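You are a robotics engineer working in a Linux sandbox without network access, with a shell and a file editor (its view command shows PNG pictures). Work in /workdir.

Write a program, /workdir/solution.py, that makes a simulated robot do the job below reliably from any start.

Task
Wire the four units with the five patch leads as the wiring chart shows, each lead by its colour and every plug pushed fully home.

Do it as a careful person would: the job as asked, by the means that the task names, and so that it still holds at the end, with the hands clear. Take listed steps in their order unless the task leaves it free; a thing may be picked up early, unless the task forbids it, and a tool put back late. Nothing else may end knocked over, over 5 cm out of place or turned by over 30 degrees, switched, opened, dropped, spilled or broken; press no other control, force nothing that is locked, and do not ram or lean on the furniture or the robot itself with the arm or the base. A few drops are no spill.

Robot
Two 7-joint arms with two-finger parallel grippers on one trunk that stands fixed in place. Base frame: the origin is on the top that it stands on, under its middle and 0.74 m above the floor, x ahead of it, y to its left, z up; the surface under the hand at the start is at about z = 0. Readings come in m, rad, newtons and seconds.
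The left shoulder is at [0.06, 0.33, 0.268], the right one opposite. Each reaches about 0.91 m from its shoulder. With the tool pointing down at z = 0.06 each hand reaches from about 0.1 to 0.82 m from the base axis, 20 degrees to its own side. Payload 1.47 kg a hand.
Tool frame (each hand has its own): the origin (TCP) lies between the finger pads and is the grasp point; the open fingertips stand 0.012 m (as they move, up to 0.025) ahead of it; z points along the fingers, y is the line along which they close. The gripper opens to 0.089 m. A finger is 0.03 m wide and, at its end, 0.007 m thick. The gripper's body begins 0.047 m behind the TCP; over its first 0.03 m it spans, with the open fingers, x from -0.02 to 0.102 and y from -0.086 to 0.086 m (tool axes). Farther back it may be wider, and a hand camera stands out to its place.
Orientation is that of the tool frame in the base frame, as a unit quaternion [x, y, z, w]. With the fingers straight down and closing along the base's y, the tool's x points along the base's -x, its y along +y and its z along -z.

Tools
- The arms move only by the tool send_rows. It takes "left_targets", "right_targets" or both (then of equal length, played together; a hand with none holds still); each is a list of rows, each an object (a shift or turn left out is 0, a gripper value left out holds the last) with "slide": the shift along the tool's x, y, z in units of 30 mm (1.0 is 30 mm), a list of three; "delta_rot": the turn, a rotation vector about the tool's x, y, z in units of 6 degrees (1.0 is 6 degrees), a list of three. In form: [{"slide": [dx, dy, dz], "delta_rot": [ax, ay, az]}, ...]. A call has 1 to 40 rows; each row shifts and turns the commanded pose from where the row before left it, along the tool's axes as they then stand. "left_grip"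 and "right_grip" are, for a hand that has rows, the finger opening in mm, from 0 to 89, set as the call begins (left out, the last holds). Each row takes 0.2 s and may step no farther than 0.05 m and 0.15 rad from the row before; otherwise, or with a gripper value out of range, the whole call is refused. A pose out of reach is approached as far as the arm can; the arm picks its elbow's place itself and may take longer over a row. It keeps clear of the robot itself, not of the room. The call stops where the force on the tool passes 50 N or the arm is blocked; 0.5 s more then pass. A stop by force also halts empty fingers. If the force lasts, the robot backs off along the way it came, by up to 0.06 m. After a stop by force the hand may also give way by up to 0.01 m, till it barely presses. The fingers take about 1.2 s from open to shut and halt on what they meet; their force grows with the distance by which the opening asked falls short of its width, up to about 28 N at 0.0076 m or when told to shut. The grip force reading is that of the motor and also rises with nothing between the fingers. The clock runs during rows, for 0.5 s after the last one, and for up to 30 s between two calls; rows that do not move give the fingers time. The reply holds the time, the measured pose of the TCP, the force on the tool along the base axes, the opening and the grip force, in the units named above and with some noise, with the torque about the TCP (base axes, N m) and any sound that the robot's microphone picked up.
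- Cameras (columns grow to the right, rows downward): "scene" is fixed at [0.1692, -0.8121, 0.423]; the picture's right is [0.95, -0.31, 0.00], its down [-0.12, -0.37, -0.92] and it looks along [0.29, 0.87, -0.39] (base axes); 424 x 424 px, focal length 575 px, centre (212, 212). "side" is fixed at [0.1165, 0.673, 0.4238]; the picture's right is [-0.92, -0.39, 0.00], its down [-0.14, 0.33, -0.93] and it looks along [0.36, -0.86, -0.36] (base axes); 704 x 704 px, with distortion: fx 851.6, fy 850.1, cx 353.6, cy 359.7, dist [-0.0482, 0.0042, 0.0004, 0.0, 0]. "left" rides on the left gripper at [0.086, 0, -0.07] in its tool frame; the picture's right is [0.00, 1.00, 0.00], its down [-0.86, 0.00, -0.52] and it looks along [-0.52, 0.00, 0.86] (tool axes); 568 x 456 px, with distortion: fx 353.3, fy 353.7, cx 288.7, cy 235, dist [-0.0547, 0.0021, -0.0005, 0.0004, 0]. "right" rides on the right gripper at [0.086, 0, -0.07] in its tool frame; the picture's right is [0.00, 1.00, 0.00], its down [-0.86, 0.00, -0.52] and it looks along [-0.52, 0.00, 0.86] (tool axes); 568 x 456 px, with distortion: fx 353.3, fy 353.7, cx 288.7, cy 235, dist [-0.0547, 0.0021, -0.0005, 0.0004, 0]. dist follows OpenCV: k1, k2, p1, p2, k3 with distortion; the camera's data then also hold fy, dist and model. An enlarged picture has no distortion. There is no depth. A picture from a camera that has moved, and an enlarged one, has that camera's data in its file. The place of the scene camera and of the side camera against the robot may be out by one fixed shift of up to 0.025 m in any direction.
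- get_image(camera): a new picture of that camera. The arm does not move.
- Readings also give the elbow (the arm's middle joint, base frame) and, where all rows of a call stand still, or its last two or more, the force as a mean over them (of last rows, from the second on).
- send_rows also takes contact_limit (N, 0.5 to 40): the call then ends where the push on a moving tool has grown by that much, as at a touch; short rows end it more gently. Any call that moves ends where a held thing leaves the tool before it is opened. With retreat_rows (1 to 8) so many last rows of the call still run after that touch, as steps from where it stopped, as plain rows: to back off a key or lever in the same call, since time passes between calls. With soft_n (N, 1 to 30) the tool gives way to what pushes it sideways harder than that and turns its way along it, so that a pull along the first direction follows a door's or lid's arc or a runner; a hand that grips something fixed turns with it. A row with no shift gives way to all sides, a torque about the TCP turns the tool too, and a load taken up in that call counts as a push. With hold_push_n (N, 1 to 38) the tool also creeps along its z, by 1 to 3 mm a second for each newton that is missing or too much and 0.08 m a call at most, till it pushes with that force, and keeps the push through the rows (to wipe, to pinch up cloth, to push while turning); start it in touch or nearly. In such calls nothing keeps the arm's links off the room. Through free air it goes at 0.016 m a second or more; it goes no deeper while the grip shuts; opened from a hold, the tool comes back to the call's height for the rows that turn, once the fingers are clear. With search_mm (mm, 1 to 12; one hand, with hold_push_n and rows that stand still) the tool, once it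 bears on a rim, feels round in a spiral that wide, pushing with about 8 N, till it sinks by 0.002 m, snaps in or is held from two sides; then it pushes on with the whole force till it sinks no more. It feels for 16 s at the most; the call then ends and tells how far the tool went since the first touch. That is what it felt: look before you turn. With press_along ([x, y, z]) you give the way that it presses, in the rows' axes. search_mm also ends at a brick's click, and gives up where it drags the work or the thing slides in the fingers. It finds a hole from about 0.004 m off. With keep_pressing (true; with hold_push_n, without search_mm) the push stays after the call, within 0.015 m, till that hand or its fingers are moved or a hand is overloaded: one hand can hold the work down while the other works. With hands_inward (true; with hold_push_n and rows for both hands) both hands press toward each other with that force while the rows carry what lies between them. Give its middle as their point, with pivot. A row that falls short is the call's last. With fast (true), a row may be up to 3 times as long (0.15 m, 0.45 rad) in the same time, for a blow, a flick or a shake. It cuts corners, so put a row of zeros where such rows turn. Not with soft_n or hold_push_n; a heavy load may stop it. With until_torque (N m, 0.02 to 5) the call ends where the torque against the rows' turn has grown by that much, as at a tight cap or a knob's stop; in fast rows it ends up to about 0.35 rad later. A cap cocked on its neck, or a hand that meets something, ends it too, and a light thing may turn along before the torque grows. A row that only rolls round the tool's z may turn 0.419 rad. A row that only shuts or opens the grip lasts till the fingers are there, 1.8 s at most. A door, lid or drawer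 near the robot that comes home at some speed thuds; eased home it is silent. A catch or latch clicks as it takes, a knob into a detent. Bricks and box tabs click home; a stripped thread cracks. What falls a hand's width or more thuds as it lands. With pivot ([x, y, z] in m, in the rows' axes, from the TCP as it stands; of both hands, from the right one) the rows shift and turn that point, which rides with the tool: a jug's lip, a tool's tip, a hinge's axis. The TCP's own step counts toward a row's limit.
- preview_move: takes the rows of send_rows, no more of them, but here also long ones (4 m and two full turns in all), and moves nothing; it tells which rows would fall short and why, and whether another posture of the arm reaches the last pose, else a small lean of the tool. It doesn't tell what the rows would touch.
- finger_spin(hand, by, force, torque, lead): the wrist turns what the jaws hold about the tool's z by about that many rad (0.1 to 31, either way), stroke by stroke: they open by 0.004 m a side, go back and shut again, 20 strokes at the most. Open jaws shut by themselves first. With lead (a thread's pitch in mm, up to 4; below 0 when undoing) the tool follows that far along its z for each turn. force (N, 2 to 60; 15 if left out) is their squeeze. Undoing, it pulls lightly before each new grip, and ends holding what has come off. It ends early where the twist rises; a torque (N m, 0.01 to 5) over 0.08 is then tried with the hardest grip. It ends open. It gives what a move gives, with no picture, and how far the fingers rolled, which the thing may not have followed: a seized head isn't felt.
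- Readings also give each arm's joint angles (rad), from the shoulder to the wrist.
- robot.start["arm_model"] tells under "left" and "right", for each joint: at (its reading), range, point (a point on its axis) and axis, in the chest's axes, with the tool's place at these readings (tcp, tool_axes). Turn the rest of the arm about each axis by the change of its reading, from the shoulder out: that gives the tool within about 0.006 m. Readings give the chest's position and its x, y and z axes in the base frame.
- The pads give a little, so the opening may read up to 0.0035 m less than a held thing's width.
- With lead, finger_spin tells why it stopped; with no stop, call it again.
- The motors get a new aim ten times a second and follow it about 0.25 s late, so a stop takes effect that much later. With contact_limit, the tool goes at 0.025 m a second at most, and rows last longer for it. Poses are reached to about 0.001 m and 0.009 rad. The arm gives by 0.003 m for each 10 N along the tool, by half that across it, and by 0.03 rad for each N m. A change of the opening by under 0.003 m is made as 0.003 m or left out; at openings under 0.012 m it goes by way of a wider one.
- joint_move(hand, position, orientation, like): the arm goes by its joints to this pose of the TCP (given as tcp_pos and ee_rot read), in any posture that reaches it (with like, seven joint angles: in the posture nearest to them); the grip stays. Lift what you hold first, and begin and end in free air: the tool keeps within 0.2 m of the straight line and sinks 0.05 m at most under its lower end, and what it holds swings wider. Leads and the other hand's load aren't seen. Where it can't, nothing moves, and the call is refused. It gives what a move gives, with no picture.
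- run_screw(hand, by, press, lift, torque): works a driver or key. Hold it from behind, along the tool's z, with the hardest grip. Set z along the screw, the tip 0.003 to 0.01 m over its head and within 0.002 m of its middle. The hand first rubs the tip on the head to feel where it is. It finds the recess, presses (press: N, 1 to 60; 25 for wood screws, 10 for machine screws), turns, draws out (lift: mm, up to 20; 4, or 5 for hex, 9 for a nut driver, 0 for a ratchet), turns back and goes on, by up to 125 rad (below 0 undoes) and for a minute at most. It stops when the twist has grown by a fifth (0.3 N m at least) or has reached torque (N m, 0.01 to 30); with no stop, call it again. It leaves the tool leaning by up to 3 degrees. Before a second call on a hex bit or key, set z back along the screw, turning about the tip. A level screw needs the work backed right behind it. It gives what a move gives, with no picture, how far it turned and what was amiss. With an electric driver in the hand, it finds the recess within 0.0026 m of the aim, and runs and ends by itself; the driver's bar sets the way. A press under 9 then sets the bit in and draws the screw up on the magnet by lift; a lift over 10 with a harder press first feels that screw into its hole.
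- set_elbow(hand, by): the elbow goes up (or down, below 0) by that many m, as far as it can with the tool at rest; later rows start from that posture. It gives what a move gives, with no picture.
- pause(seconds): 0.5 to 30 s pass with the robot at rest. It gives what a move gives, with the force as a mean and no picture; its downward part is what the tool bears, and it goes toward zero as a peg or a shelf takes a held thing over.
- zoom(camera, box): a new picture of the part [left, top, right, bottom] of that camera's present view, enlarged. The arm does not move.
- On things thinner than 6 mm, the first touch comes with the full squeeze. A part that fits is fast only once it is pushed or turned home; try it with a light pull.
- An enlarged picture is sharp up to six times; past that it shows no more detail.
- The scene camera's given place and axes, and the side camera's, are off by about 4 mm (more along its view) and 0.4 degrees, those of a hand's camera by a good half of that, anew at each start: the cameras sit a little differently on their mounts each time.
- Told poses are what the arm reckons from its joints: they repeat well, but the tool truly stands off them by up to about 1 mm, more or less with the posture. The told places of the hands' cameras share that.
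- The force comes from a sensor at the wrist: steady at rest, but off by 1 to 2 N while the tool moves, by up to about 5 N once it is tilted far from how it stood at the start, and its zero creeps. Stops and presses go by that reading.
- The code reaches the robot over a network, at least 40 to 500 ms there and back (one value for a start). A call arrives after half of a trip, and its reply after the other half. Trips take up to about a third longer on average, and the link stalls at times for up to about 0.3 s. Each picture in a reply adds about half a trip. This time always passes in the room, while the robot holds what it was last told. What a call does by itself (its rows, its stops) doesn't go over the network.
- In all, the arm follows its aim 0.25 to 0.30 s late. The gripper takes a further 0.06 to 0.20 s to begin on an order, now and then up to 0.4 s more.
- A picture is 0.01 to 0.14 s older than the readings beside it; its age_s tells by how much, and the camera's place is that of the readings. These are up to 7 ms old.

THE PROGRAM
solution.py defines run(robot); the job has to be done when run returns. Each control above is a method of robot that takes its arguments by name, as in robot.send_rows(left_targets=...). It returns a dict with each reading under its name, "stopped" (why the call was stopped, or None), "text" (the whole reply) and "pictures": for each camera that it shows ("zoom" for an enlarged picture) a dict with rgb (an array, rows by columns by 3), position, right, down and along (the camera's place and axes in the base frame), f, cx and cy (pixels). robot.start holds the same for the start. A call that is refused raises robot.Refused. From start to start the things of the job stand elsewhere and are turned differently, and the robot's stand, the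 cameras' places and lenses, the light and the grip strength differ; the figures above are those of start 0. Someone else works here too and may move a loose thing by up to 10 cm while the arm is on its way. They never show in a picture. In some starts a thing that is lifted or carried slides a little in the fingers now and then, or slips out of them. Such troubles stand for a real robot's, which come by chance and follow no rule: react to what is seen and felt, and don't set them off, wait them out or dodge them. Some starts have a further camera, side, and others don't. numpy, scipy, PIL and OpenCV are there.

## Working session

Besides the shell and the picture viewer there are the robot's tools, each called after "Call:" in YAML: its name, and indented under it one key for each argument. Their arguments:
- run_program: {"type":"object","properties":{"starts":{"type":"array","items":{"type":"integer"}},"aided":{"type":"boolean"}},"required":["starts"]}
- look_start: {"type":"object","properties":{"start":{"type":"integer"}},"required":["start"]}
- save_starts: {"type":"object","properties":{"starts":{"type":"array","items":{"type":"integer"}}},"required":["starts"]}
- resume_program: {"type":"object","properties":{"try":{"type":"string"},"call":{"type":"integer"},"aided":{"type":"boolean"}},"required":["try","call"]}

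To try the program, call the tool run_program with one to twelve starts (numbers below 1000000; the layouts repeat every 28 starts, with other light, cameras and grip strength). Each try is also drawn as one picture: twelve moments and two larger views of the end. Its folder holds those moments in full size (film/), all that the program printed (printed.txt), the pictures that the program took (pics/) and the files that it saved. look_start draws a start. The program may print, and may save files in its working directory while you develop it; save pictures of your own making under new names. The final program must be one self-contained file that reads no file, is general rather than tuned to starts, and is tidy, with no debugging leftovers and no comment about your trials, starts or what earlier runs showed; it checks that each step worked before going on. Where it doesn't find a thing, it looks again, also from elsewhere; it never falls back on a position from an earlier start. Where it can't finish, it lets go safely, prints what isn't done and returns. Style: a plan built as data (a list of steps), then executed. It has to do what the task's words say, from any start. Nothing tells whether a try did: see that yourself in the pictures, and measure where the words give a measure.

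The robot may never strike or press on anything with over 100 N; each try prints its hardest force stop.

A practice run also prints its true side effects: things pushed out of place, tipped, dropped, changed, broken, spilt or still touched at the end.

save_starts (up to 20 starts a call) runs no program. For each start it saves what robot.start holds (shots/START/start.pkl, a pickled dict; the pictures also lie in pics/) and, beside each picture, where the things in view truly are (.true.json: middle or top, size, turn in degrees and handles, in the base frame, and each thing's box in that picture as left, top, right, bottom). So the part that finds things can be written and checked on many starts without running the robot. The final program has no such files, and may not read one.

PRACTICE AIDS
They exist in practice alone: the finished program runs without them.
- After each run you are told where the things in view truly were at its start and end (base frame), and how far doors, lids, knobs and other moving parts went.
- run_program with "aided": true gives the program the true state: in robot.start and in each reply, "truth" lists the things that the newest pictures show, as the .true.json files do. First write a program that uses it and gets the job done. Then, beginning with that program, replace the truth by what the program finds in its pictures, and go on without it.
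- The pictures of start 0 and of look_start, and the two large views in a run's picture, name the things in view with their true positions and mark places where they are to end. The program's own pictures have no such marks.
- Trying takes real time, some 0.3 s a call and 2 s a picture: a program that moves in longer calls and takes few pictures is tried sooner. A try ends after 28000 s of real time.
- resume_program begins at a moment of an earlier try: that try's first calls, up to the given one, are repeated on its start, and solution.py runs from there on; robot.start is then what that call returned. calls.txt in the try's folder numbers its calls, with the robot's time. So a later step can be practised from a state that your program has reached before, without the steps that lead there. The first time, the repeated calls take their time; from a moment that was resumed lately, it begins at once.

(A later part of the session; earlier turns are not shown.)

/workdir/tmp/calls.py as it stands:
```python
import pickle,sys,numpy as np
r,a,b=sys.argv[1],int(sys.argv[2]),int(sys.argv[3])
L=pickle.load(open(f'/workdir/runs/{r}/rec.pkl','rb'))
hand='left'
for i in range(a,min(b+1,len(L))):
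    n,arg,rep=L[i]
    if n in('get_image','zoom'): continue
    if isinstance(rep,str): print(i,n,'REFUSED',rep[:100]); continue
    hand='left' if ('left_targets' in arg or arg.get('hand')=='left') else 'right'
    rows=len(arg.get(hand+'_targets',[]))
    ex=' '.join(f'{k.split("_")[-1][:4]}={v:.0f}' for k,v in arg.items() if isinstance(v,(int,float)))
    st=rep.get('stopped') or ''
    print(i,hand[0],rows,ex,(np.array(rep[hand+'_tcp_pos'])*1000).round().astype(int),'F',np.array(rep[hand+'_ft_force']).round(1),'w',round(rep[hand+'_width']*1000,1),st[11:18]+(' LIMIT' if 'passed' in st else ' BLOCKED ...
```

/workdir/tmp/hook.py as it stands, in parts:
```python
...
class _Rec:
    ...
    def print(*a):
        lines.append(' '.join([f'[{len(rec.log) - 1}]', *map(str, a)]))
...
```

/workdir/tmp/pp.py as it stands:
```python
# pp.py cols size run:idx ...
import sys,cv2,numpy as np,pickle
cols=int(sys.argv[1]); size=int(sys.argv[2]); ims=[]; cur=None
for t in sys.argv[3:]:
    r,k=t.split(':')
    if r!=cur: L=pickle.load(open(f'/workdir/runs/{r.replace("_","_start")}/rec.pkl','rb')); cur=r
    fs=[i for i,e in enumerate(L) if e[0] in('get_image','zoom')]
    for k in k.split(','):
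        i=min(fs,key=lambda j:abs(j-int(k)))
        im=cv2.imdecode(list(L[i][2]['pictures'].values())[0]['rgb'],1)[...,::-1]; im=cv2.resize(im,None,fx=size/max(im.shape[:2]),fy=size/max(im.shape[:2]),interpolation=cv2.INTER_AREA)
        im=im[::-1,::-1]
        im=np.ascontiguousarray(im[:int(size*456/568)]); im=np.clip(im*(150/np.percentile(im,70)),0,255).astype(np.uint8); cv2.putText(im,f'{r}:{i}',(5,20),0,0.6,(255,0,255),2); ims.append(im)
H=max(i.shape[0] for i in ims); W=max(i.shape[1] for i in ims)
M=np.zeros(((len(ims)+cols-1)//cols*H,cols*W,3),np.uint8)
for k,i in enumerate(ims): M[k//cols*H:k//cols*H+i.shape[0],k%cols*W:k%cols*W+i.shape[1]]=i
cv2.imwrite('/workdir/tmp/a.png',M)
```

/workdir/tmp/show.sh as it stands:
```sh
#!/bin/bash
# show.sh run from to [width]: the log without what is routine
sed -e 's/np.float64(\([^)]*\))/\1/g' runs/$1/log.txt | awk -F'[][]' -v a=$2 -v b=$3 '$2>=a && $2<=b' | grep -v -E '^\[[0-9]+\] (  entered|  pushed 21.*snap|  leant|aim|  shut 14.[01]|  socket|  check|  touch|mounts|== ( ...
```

View /workdir/runs/021_start20/film.png

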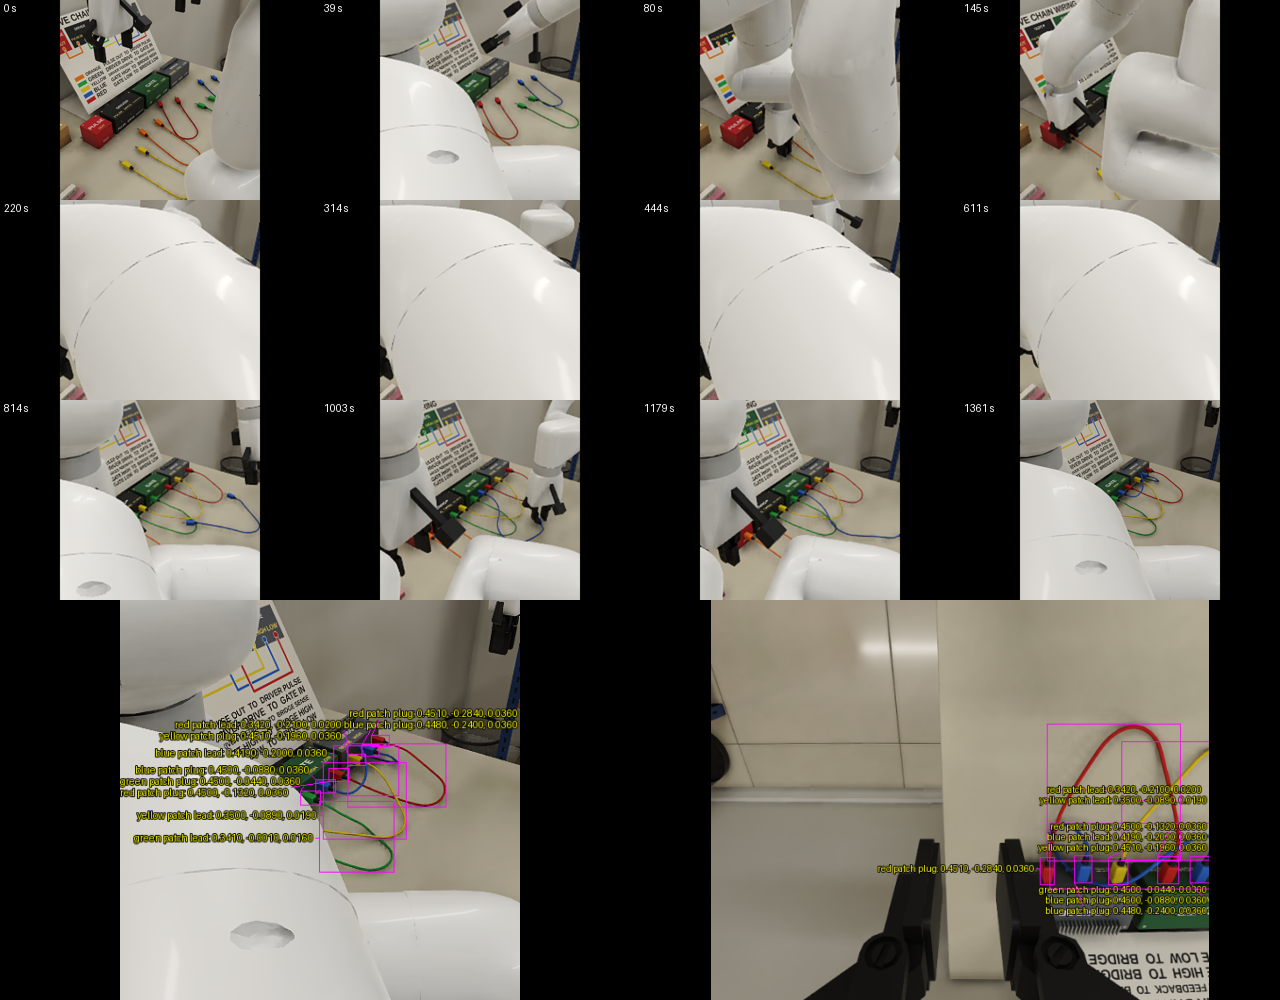

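```bash
cd /workdir && tmp/show.sh 021_start20 165 600 130 | grep -v -E '  aside' | awk '/loose/{l=$0;next} {if(l&&!/== /)print l; if(!/== /)l=""; print}' | cut -c1-130; awk -F'[][]' '$2>=620' runs/021_start20/log.txt | cut -c1-130 | tail -34
```

```text
[167] loose r(333 -66 7 -9)(274 69 6 22) y(302 217 7 -24)(255 183 7 -11) g(330 -189 8 -50) b(338 -307 7 -53)(385 -271 6 -40)
[169] take green [ 330.  -189.1    7.7] -50 pitch -1 again [ 0.2 -0.4 -0. ] 0.96
[169]   grasp [6.0, 22.0, 5.0] entry [34, 0] barred 0.57 plain 1.90
[176] lay down at [339. -13.   7.] 0.310
[179] plug_in: the green plug is not seen in the fingers
[180] == plug_in green 2 353.7
[184] loose r(274 99 7 26)(333 -65 6 -8) y(256 183 7 -10)(302 217 7 -24) g(312 -16 8 0) b(282 -175 6 -52)(320 -155 6 -59)
[186] take green [312.4 -15.6   7.5] 0 pitch -5 again [ 0.  0. -0.] 1.00
[201] == clear_place red 1 393.3
[207] == set_aside ('blue', 'red') 1 404.4
[213] loose r(332 -66 7 -7)(274 99 7 26) y(256 183 7 -10)(302 217 7 -24) b(282 -173 6 -61)(323 -158 7 -71)
[215] take blue [ 282.3 -173.4    6.4] -61 pitch -2 again [ 1.   0.2 -0. ] 1.00
[215]   grasp [6.0, 22.0, 1.5] entry [0, 0]  0.70 plain 0.70
[220] lay down at [ 290. -283.    7.] 0.000
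[223] == clear_place red 2 441.3
[227] == plug_in red 1 445.8
[231] loose r(332 -55 7 -6)(275 97 7 30) y(256 183 7 -10)(302 217 7 -24) b(409 -62 7 4)(286 -282 7 -49)
[233] take red [331.7 -55.1   7. ] -6 pitch 2 again [ 0.  -0.2 -0. ] 1.00
[233]   grasp [80.0, 17.5, 1.5] entry [0, 0]  cord -4 1.06 plain 1.90
[235]   shut 3.6 [ 0.   0.2 -0.1]
[238] lay down at [ 210. -214.    7.] 10.135
[241] == plug_in red 2 481.7
[253] loose r(268 -202 10 -35)(220 -26 6 57) y(302 216 7 -22)(256 183 7 -9) b(403 -51 7 0)(287 -282 7 -51)
[255] take red [ 268.4 -202.2    9.7] -35 pitch -19 again [ 0.8 -0.4 -0. ] 1.00
[255]   grasp [6.0, 22.0, 5.0] entry [0, 0] barred 0.03 plain 0.03
[262]   pushed 21 left 1.7 [-1.4  0.6  0.4] None stopped in row 10 
[263]   pushed 26 left -2.6 [ 1.4  0.7 -4.8] snap stopped in row 11 
[274] == clear_place red 1 539.7
[278] == plug_in red 1 543.8
[283] loose r(240 -50 6 94) y(302 216 7 -22)(256 183 7 -9) b(285 -283 7 -53)(404 -50 8 3)
[285] take red [239.7 -50.    6.3] 94 pitch 2 again [ 0.8  0.2 -0. ] 1.00
[285]   grasp [6.0, 22.0, 5.0] entry [0, 0] barred 0.03 plain 0.78
[303] == clear_place yellow 1 595.9
[308] == set_aside ('blue', 'yellow') 1 604.8
[314] loose y(256 179 10 174)(302 216 7 -22) b(287 -281 7 -54)(403 -50 8 2)
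[316] take blue [403.5 -50.5   7.8] 2 pitch -7 again [ 0.1 -0.1 -0. ] 0.95
[316]   grasp [14.0, 22.0, 1.5] entry [0, -12] sweepbarred 2.41 plain inf
[316] == draw_back blue 1 613.5
[318] draw blue [ 206. -118.    2.] [ 228. -118.    2.] [-106.  -28.    0.] left
[324]   drawn [-107.1  -28.3    0. ] [1.9 0.7 0.4]
[325] == clear_place yellow 2 634.7
[331] == plug_in yellow 1 650.2
[336] loose y(255 181 7 -10)(302 215 7 -22) b(297 -32 7 33)(252 -245 6 -11)
[340] take yellow [255.4 181.5   6.7] -10 pitch 1 again [0.3 0.9 0. ] 0.96
[345] lay down at [219. -24.   7.] 0.122
[348] == plug_in yellow 2 697.8
[356] loose y(223 -25 6 -25)(261 171 6 42) b(298 -31 7 33)(252 -245 6 -11)
[358] take yellow [261.  170.6   6.1] 42 pitch 0 again [0.6 0.  0. ] 0.84
[358]   grasp [14.0, 17.5, 5.0] entry [0, 12] sweep 0.73 plain 1.90
[367]   searched 10.3 [-3.7 -0.6  1. ] [-1.5  0.   0.4] stopped in row 3 (right hand): it sank and bears again, or is held from tw
[378] == clear_place yellow 1 754.2
[382] == plug_in yellow 1 758.2
[386] loose y(239 -49 8 -60) b(253 -245 6 -12)(298 -31 7 34)
[388] take yellow [238.8 -49.2   8.3] -60 pitch -2 again [ 0.2 -0.4 -0. ] 1.00
[404] == clear_place blue 1 807.3
[404] == plug_in blue 1 807.3
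[408] == draw_back blue 1 811.4
[408] loose b(253 -245 7 -12)(301 -32 7 31)
[410] draw blue [ 113. -133.    2.] [ 135. -133.    2.] [  -0. -110.    0.] left
[416]   drawn [ -0.3 -89.8   0.1] [2.1 1.3 0.1]
[417] == plug_in blue 2 833.5
[426] loose b(247 -257 6 -28)(299 -37 7 21)
[428] take blue [299.3 -36.9   6.9] 21 pitch 1 again [ 0.1  0.1 -0. ] 1.00
[428]   grasp [4.0, 17.5, 5.0] entry [0, 12] sweep 0.69 plain 1.90
[445] == clear_place blue 1 885.3
[445] == plug_in blue 1 885.3
[449] == draw_back blue 1 889.9
[449] loose b(256 -256 7 -62)
[451] draw blue [ 226. -108.    2.] [ 248. -108.    2.] [-106.  -28.    0.] left
[457]   drawn [-73.9 -19.6   1.4] [1.8 0.2 0.4]
[458] == plug_in blue 2 909.9
[468] loose b(150 -228 6 -100)
[471] take blue [ 150.3 -227.9    5.9] -100 pitch 2 again [ 2.  -0.1 -0. ] 1.00
[476] lay down at [229. -83.   7.] 0.014
[479] == plug_in blue 3 960.8
[485] loose b(233 -91 8 -39)
[487] take blue [232.6 -90.8   7.9] -39 pitch -2 again [ 1.3 -0.   0. ] 0.98
[489]   shut 17.9 [0.1 0.  0.2]
[490] plug_in: the fingers shut to 17.9 mm at the blue plug
[491] == plug_in blue 4 991.1
[495] loose b(233 -91 8 -40)
[497] take blue [232.6 -91.1   7.8] -40 pitch -3 again [ 1.1 -0.   0. ] 0.98
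[497]   grasp [6.0, 22.0, 1.5] entry [0, 0] sweep 0.30 plain 0.70
[501]   shut 18.5 [-0.2 -0.2 -0.1]
[502] plug_in: the fingers shut to 18.5 mm at the blue plug
[503] == plug_in blue 5 1015.4
[507] loose b(233 -91 8 -41)
[509] take blue [233.1 -91.1   8.2] -41 pitch -2 again [ 0.9 -0.3  0. ] 1.00
[509]   grasp [6.0, 22.0, 1.5] entry [0, -12] sweep 0.34 plain 0.70
[513]   shut 18.5 [-0.3 -0.1  0.1]
[514] plug_in: the fingers shut to 18.5 mm at the blue plug
[515] == plug_in blue 6 1040.4
[519] == draw_back blue 1 1044.8
[519] loose b(233 -92 8 -42)
[521] draw blue [203. -52.   2.] [225. -52.   2.] [-106.  -28.    0.] right
[526]   drawn [-106.4  -28.5   -0.2] [ 0.7  0.1 -0.1]
[527] == plug_in blue 7 1061.5
[536] loose b(87 -112 7 -115)
[539] take blue [  87.3 -112.3    6.9] -115 pitch 0 again [ 2.  -0.1 -0. ] 0.98
[541]   shut 14.4 [ 0.   0.1 -0.2]
[542] plug_in: the fingers shut to 14.4 mm at the blue plug
[543] == plug_in blue 8 1098.7
[548] loose b(86 -112 9 -117)
[551] take blue [  85.6 -111.8    8.7] -117 pitch 0 again [ 0.5 -0.2 -0. ] 0.98
[551]   grasp [6.0, 22.0, 1.5] entry [0, 0] sweep 0.30 plain 0.70
[554] plug_in: the fingers meet something at the blue plug
[555] == plug_in blue 9 1133.8
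[560] == draw_back blue 1 1145.2
[560] loose b(90 -114 8 -118)
[562] draw blue [106. -91.   2.] [128. -99.   2.] [  -0. -110.    0.] left
[567]   drawn [  -0.2 -110.    -0.5] [1.4 0.2 0.5]
[568] == plug_in blue 10 1162.1
[579] loose b(91 -113 7 -118)
[582] take blue [  90.7 -112.7    7.4] -118 pitch -0 again [ 1.9  0.1 -0. ] 0.98
[588] lay down at [229. -83.   7.] 0.014
[591] == check  1 1224.0
[629] loose b(182 -85 6 64)
[631] take blue [182.1 -85.    6.2] 64 pitch 1 again [ 0.1  0.7 -0. ] 1.00
[631]   grasp [6.0, 22.0, 1.5] entry [0, 0]  0.00 plain 0.00
[633]   shut 14.0 [0.1 0.  0. ]
[635] aim [-5.4  0.  19. ] pitch 0.0 ring [ 0.  -0.2  0. ] 0.3
[637]   entered 4.7 [-9.3  0.2 -0.2] [-3.2 -0.5 -1. ] 
[638]   pushed 21 left 0.9 [-3.2  0.   1.6] snap stopped in row 12 
[641]   leant 11 left 1.2 [-10.1   0.1   1.3] None
[645]   leant 1 left 1.8 [-5.4 -0.1  2. ] None
[648]   socket 8 [-1.7 -0.2  0.1] [1.0, 1.0, 0.69]
[648] == check  2 1325.2
[650]   socket 2 [ 1.1  0.5 -0.2] [0.97, 1.0, 0.44]
[650]   check 2 right -0.13
[652]   socket 3 [1.2 0.2 0. ] [0.97, 1.0, 0.59]
[652]   check 3 right -0.32
[654]   socket 4 [ 1.2 -0.  -0.2] [1.0, 0.65, 0.6]
[654]   check 4 right -0.03
[656]   socket 5 [ 1.1 -0.1  0.1] [1.0, 0.69, 0.59]
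[656]   check 5 right -0.03
[658]   socket 7 [ 0.4  0.3 -0.1] [0.6, 0.67, 0.33]
[658]   check 7 right -0.66
[660]   socket 8 [-1.8 -0.3 -0. ] [0.97, 0.97, 0.69]
[660]   check 8 right -0.11
[662]   socket 9 [ 1.2  0.1 -0.1] [0.93, 0.69, 0.55]
[662]   check 9 right 0.06
[665]   socket 0 [ 1.4 -0.1 -0. ] [0.93, 0.97, 0.52]
[665]   check 0 left -0.03
[667]   socket 1 [ 1.3 -0.4  0.1] [0.93, 0.93, 0.6]
[667]   check 1 left 0.05
[669]   socket 6 [ 0.7 -1.1 -0. ] [1.0, 1.0, 0.65]
[669]   check 6 left 0.29
[669] == retire  1 1349.6
[669]   give way [1.7 0.7 0. ]
[672] real 1759 cpu 64 pictures 196
```

```bash
cd /workdir && python3 tmp/pp.py 4 400 021_20:163,169,182,184,204,229,251,311,408,447,485,635,648,660,654,487; python3 tmp/calls.py 021_start20 633 647 | cut -c1-160
```

```text
633 r 1 grip=0 [180 -90  26] F [ 0.4 -0.4  0.2] w 14.0  
634 r 28 limi=5 [ 419 -238   56] F [ 0.5 -0.5 -0.1] w 14.0  
636 r 3 limi=5 [ 423 -240   54] F [ 0.6 -0.6 -0.3] w 14.0  
637 r 7 limi=7 [ 432 -239   55] F [-2.6 -1.1 -1.3] w 14.0  
638 r 15 limi=18 [ 440 -239   55] F [-2.6 -0.6  1.3] w 14.0 row 12  snap
639 r 3  [ 440 -240   55] F [-8.2 -1.3  2.1] w 14.0  
640 r 2  [ 440 -240   55] F [-6.1 -0.4 -1.5] w 14.0  
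641 r 2  [ 440 -240   55] F [-9.5 -0.5  1. ] w 14.0  
642 r 3  [ 440 -240   55] F [-2.3 -0.7 -4.2] w 14.0  
643 r 2  [ 440 -240   55] F [-4.7 -1.  -0.5] w 14.0  
644 r 2  [ 440 -240   55] F [ 0.4 -0.3 -4.5] w 14.0  
645 r 2  [ 440 -240   54] F [-4.8 -0.7  1.7] w 14.0  
646 r 1 grip=22 [ 440 -240   54] F [ 0.2 -0.5  0. ] w 22.0  
647 r 7 grip=22 [ 478 -239  124] F [ 0.1 -0.5 -0.6] w 22.0  
```

View /workdir/tmp/a.png

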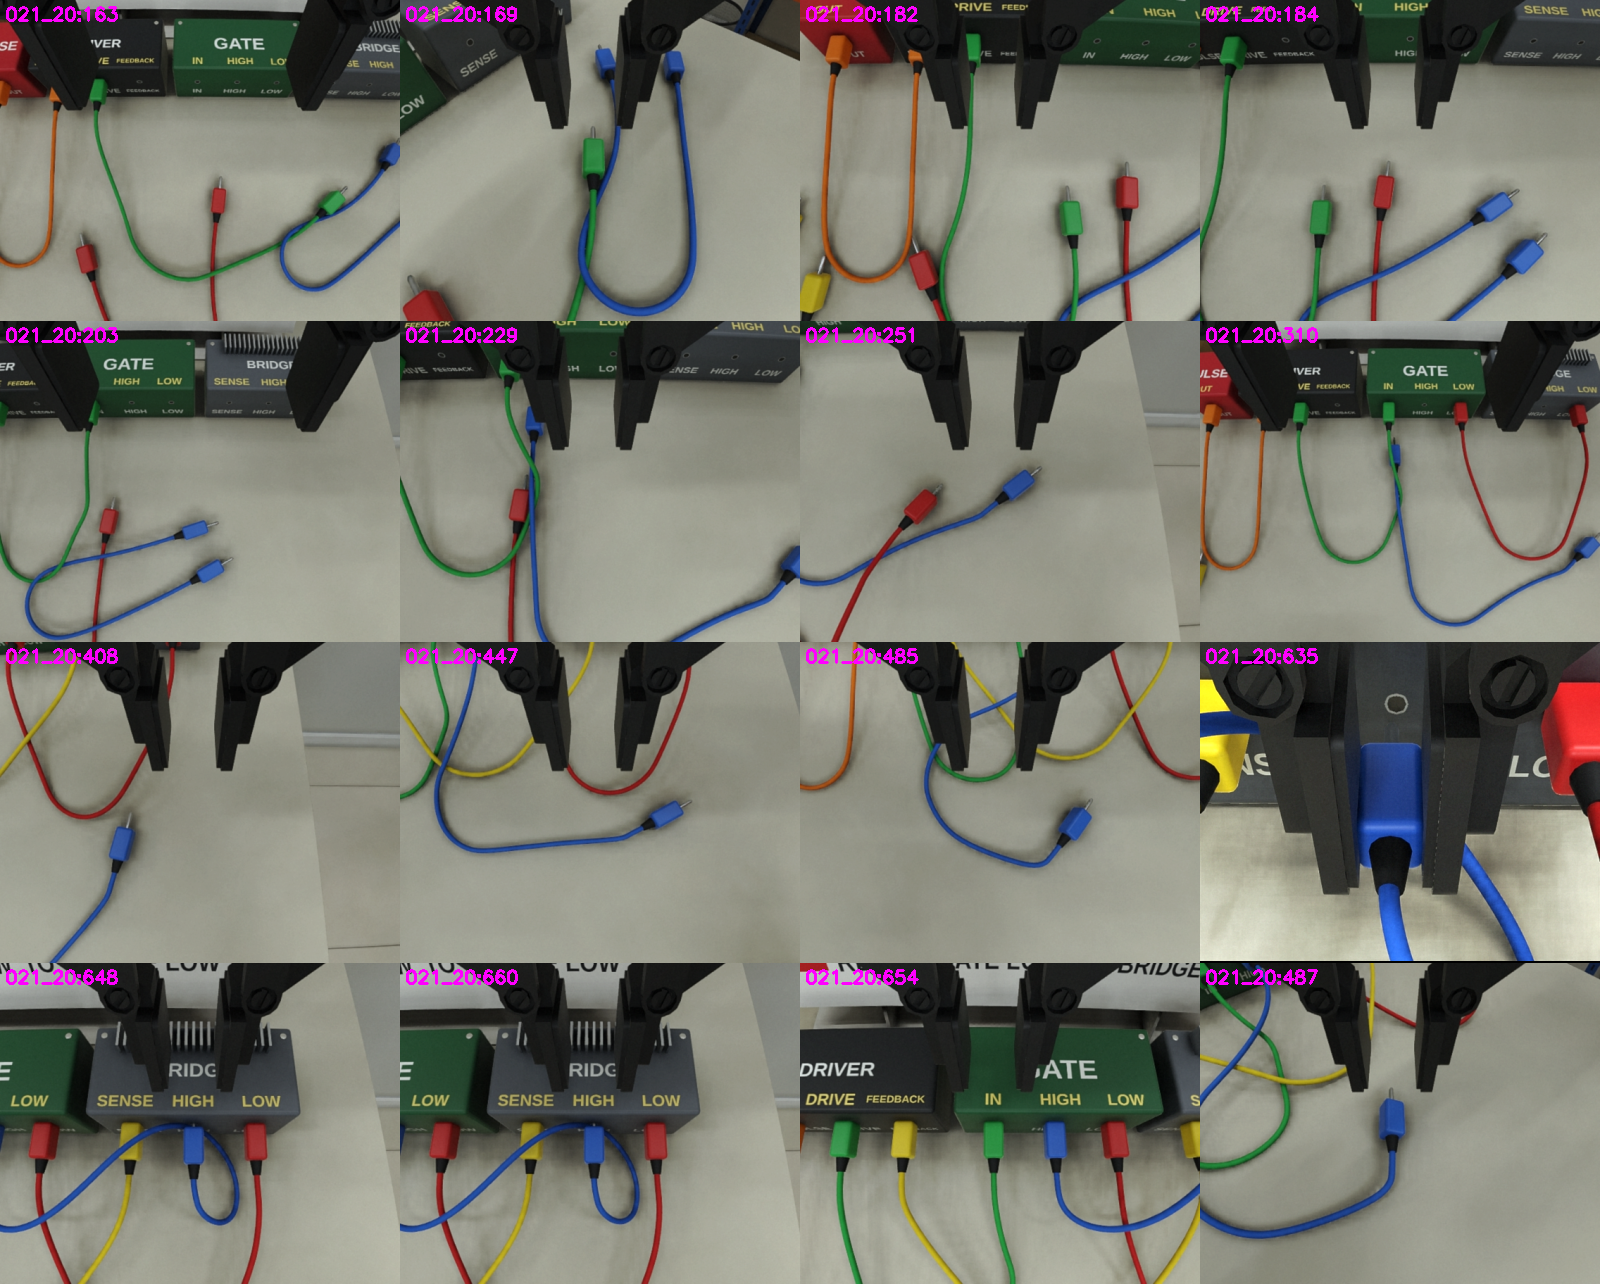

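```bash
cd /workdir && for s in 18 33 37 43 44; do grep -B7 'shifted too far' runs/021_start$s/log.txt | grep -E 'take|grasp|aim' | sed 's/np.float64(\([^)]*\))/\1/g' | cut -c1-100; done; python3 - <<'E'
import re,glob,numpy as np
for d in sorted(glob.glob('/workdir/runs/021*')+glob.glob('/workdir/runs/019*')):
    t=open(d+'/log.txt').read(); v=[float(m[1]) for m in re.finditer(r'socket \d \[\s*([-\d.]+)',t)]
    print(d[-11:],np.percentile(v,[0,10,50,100]).round(1),end=' | ')
P=np.array([float(m[1]) for d in glob.glob('/workdir/runs/021*') for m in re.finditer(r'aim .* pitch ([-\d.]+)',open(d+'/log.txt').read())])
print(); print(np.sort(P).round(0))
E
tmp/show.sh 021_start8 305 425 130 | grep -v loose | head -30; tmp/show.sh 021_start43 255 330 130 | head -30
```

```text
[346] take green [ 274.2 -117.7    6.4] -78 pitch -8 again [ 1.6 -0.1 -0. ] 0.96
[346]   grasp [4.0, 22.0, 5.0] entry [0, 0]  0.05 plain 0.07
[350] aim [-3.1  0.  22.3] pitch -7.9 ring [-1.2  0.6  0. ] 0.26
[294] take yellow [335.2 125.7   9.4] 81 pitch -5 again [2.1 1.1 0.4] 1.00
[294]   grasp [4.0, 22.0, 1.5] entry [0, 0] barred 0.05 plain 0.67
[298] aim [ 1.5 -0.  21. ] pitch -1.5 ring [-1.4 -0.2  0. ] 0.33
[305] take green [ 286.2 -114.6    7.2] -73 pitch -7 again [ 0.4 -0.  -0. ] 0.98
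[305]   grasp [4.0, 17.5, 5.0] entry [0, 0]  0.30 plain 0.90
[309] aim [-4.4  0.  23.8] pitch -7.6 ring [0.1 0.5 0. ] 0.31
[69] take orange [421.1  14.7   7.5] 1 pitch 2 again [-0.6  0.1  0. ] 1.00
[69]   grasp [6.0, 22.0, 1.5] entry [0, 0]  0.00 plain 0.00
[73] aim [-4.3 -0.  21.5] pitch -16.3 ring [-1.5 -0.2  0. ] 0.03
[176] take green [ 310.4 -140.9    7.8] -70 pitch -9 again [ 0.7 -0.3 -0. ] 1.00
[176]   grasp [4.0, 22.0, 1.5] entry [0, 0]  0.02 plain 0.20
[180] aim [-3.6  0.  21.2] pitch -6.5 ring [-0.5  0.7  0. ] 0.32
019_start10 [-0.8 -0.7  0.   1.1] | 019_start13 [0.1 0.3 0.8 1.4] | 019_start15 [-1.2 -0.6  0.   1.1] | 019_start16 [-0.2 -0.   0.8  1.9] | 019_start19 [-1.5 -1.2  0.3  0.8] | 019_start21 [-0.4 -0.3  0.   1.8] | 019_start24 [-0.4 -0.1  0.3  1.3] | 019_start26 [0.8 0.8 1.2 2. ] | /019_start4 [-0.9 -0.7 -0.   0.4] | /019_start5 [0.  0.1 0.7 1.7] | /019_start7 [-0.9 -0.8 -0.2  0.6] | /019_start9 [-0.3 -0.2  0.1  0.6] | 021_start11 [-0.1  0.6  0.8  1.7] | 021_start18 [-0.2  0.1  0.4  0.9] | 021_start20 [-1.8  0.   1.2  1.7] | 021_start32 [0.1 0.3 0.7 1.2] | 021_start33 [-0.7 -0.4  0.1  0.8] | 021_start37 [-0.4 -0.1  0.2  0.5] | 021_start38 [-0.6 -0.2  0.8  1.6] | 021_start43 [-0.4 -0.2  0.   0.6] | 021_start44 [-0.9 -0.2  0.2  0.9] | 021_start49 [-1.1 -0.8 -0.2  0.2] | 021_start54 [-0.5 -0.3  0.7  1.7] | /021_start8 [-0.3  0.2  0.6  1.1] | 
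[-16.  -9.  -8.  -8.  -6.  -5.  -3.  -3.  -2.  -2.  -2.  -2.  -2.  -2.
  -1.  -1.  -1.  -1.  -1.  -1.  -1.  -1.  -1.  -1.  -1.  -1.  -1.  -1.
  -1.  -1.  -1.  -1.  -1.  -1.  -1.  -1.  -1.  -1.  -0.  -0.  -0.  -0.
  -0.  -0.  -0.  -0.  -0.  -0.  -0.  -0.  -0.  -0.  -0.  -0.  -0.  -0.
  -0.  -0.  -0.  -0.  -0.  -0.  -0.  -0.  -0.  -0.  -0.  -0.  -0.  -0.
  -0.  -0.  -0.  -0.  -0.  -0.  -0.  -0.  -0.  -0.  -0.  -0.  -0.  -0.
   0.   0.   0.   0.   0.   0.   0.   0.   0.   0.   0.   0.   0.   0.
   0.   0.   0.   0.   0.   0.   0.   0.   0.   0.   0.   0.   1.   1.
   1.   1.   1.   1.   2.   2.   2.   3.   3.   4.   5.   5.   6.   7.]
[310] take blue [ 311.  -280.7    6.1] 23 pitch -0 again [ 0.5 -0.2 -0. ] 1.00
[310]   grasp [6.0, 22.0, 1.5] entry [0, 0]  0.02 plain 0.02
[312]   shut 13.9 [ 0.   0.1 -0.1]
[317] plug_in: the lead caught on something
[317]   give way [-3.   0.6 -0. ]
[320]   give way [-0.3 -1.8 -0. ]
[322] == plug_in blue 2 640.2
[338] take blue [ 374.5 -148.7    5.3] 21 pitch 2 again [ 0.5 -0.4 -0. ] 1.00
[338]   grasp [10.0, 22.0, 5.0] entry [0, 0]  0.06 plain 0.23
[340]   shut 13.9 [ 0.1 -0.1 -0.1]
[353] == clear_place blue 1 693.1
[353] == plug_in blue 1 693.1
[359] take blue [ 348.4 -327.7    7.1] -64 pitch -0 again [ 0.1  0.3 -0. ] 1.00
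[361]   shut 13.9 [0.  0.2 0.1]
[374] == check  1 735.7
[395] == press_home  1 759.2
[399]   shut 13.9 [ 0.1 -1.3 -0.1]
[400]   pushed 21 left -0.6 [ 0.1 -0.8  0. ] None stopped in row 9 (
[401]   pushed 26 left -0.7 [-0.6 -0.8 -0.2] None stopped in row 9 (
[402]   pushed 31 left -1.9 [ 0.1 -0.5 -0.1] None stopped in row 11 
[411] == check  2 789.5
[260] loose y(309 168 6 33)(237 -15 4 -27) g(265 -120 5 -4)(269 -54 5 -3)
[264] loose y(238 -15 7 -28)(310 168 5 32) g(268 -55 7 -5)(265 -120 5 -4)
[266] take yellow [309.6 167.7   5.3] 32 pitch 1 again [0.5 0.1 0. ] 1.00
[266]   grasp [14.0, 22.0, 5.0] entry [34, 0]  0.92 plain 1.90
[269] plug_in: the lead caught on something
[272] == plug_in yellow 3 575.5
[282] loose y(305 157 7 13)(239 -15 4 -33) g(266 -120 6 -3)(269 -54 4 -2)
[286] loose y(239 -15 7 -33)(305 156 6 13) g(269 -54 6 -1)(266 -120 6 -3)
[288] take yellow [304.5 156.1   6.1] 13 pitch 1 again [-0.1 -0.3  0. ] 1.00
[288]   grasp [44.0, 17.5, 1.5] entry [0, 0]  cord 1 0.99 plain 1.90
[290]   shut 3.2 [0.1 0.  0.1]
[293] lay down at [231. 166.   7.] 0.139
[296] == plug_in yellow 4 629.2
[300] loose y(228 6 7 -28)(233 167 6 6) g(268 -55 6 -7)(266 -120 6 -3)
[304] loose y(228 5 6 -26)(233 167 6 6) g(265 -121 6 -5)(269 -56 5 -5)
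[306] take yellow [228.4   5.5   5.8] -26 pitch 1 again [0.5 0.1 0. ] 1.00
[311] lay down at [231. -14.   7.] 0.140
[314] == plug_in yellow 5 666.6
[318] loose y(228 150 6 27)(231 -13 7 -6) g(269 -55 6 -8)(265 -121 6 -5)
[320] take yellow [227.9 150.2   6. ] 27 pitch 2 again [ 0.2 -0.1  0. ] 1.00
```

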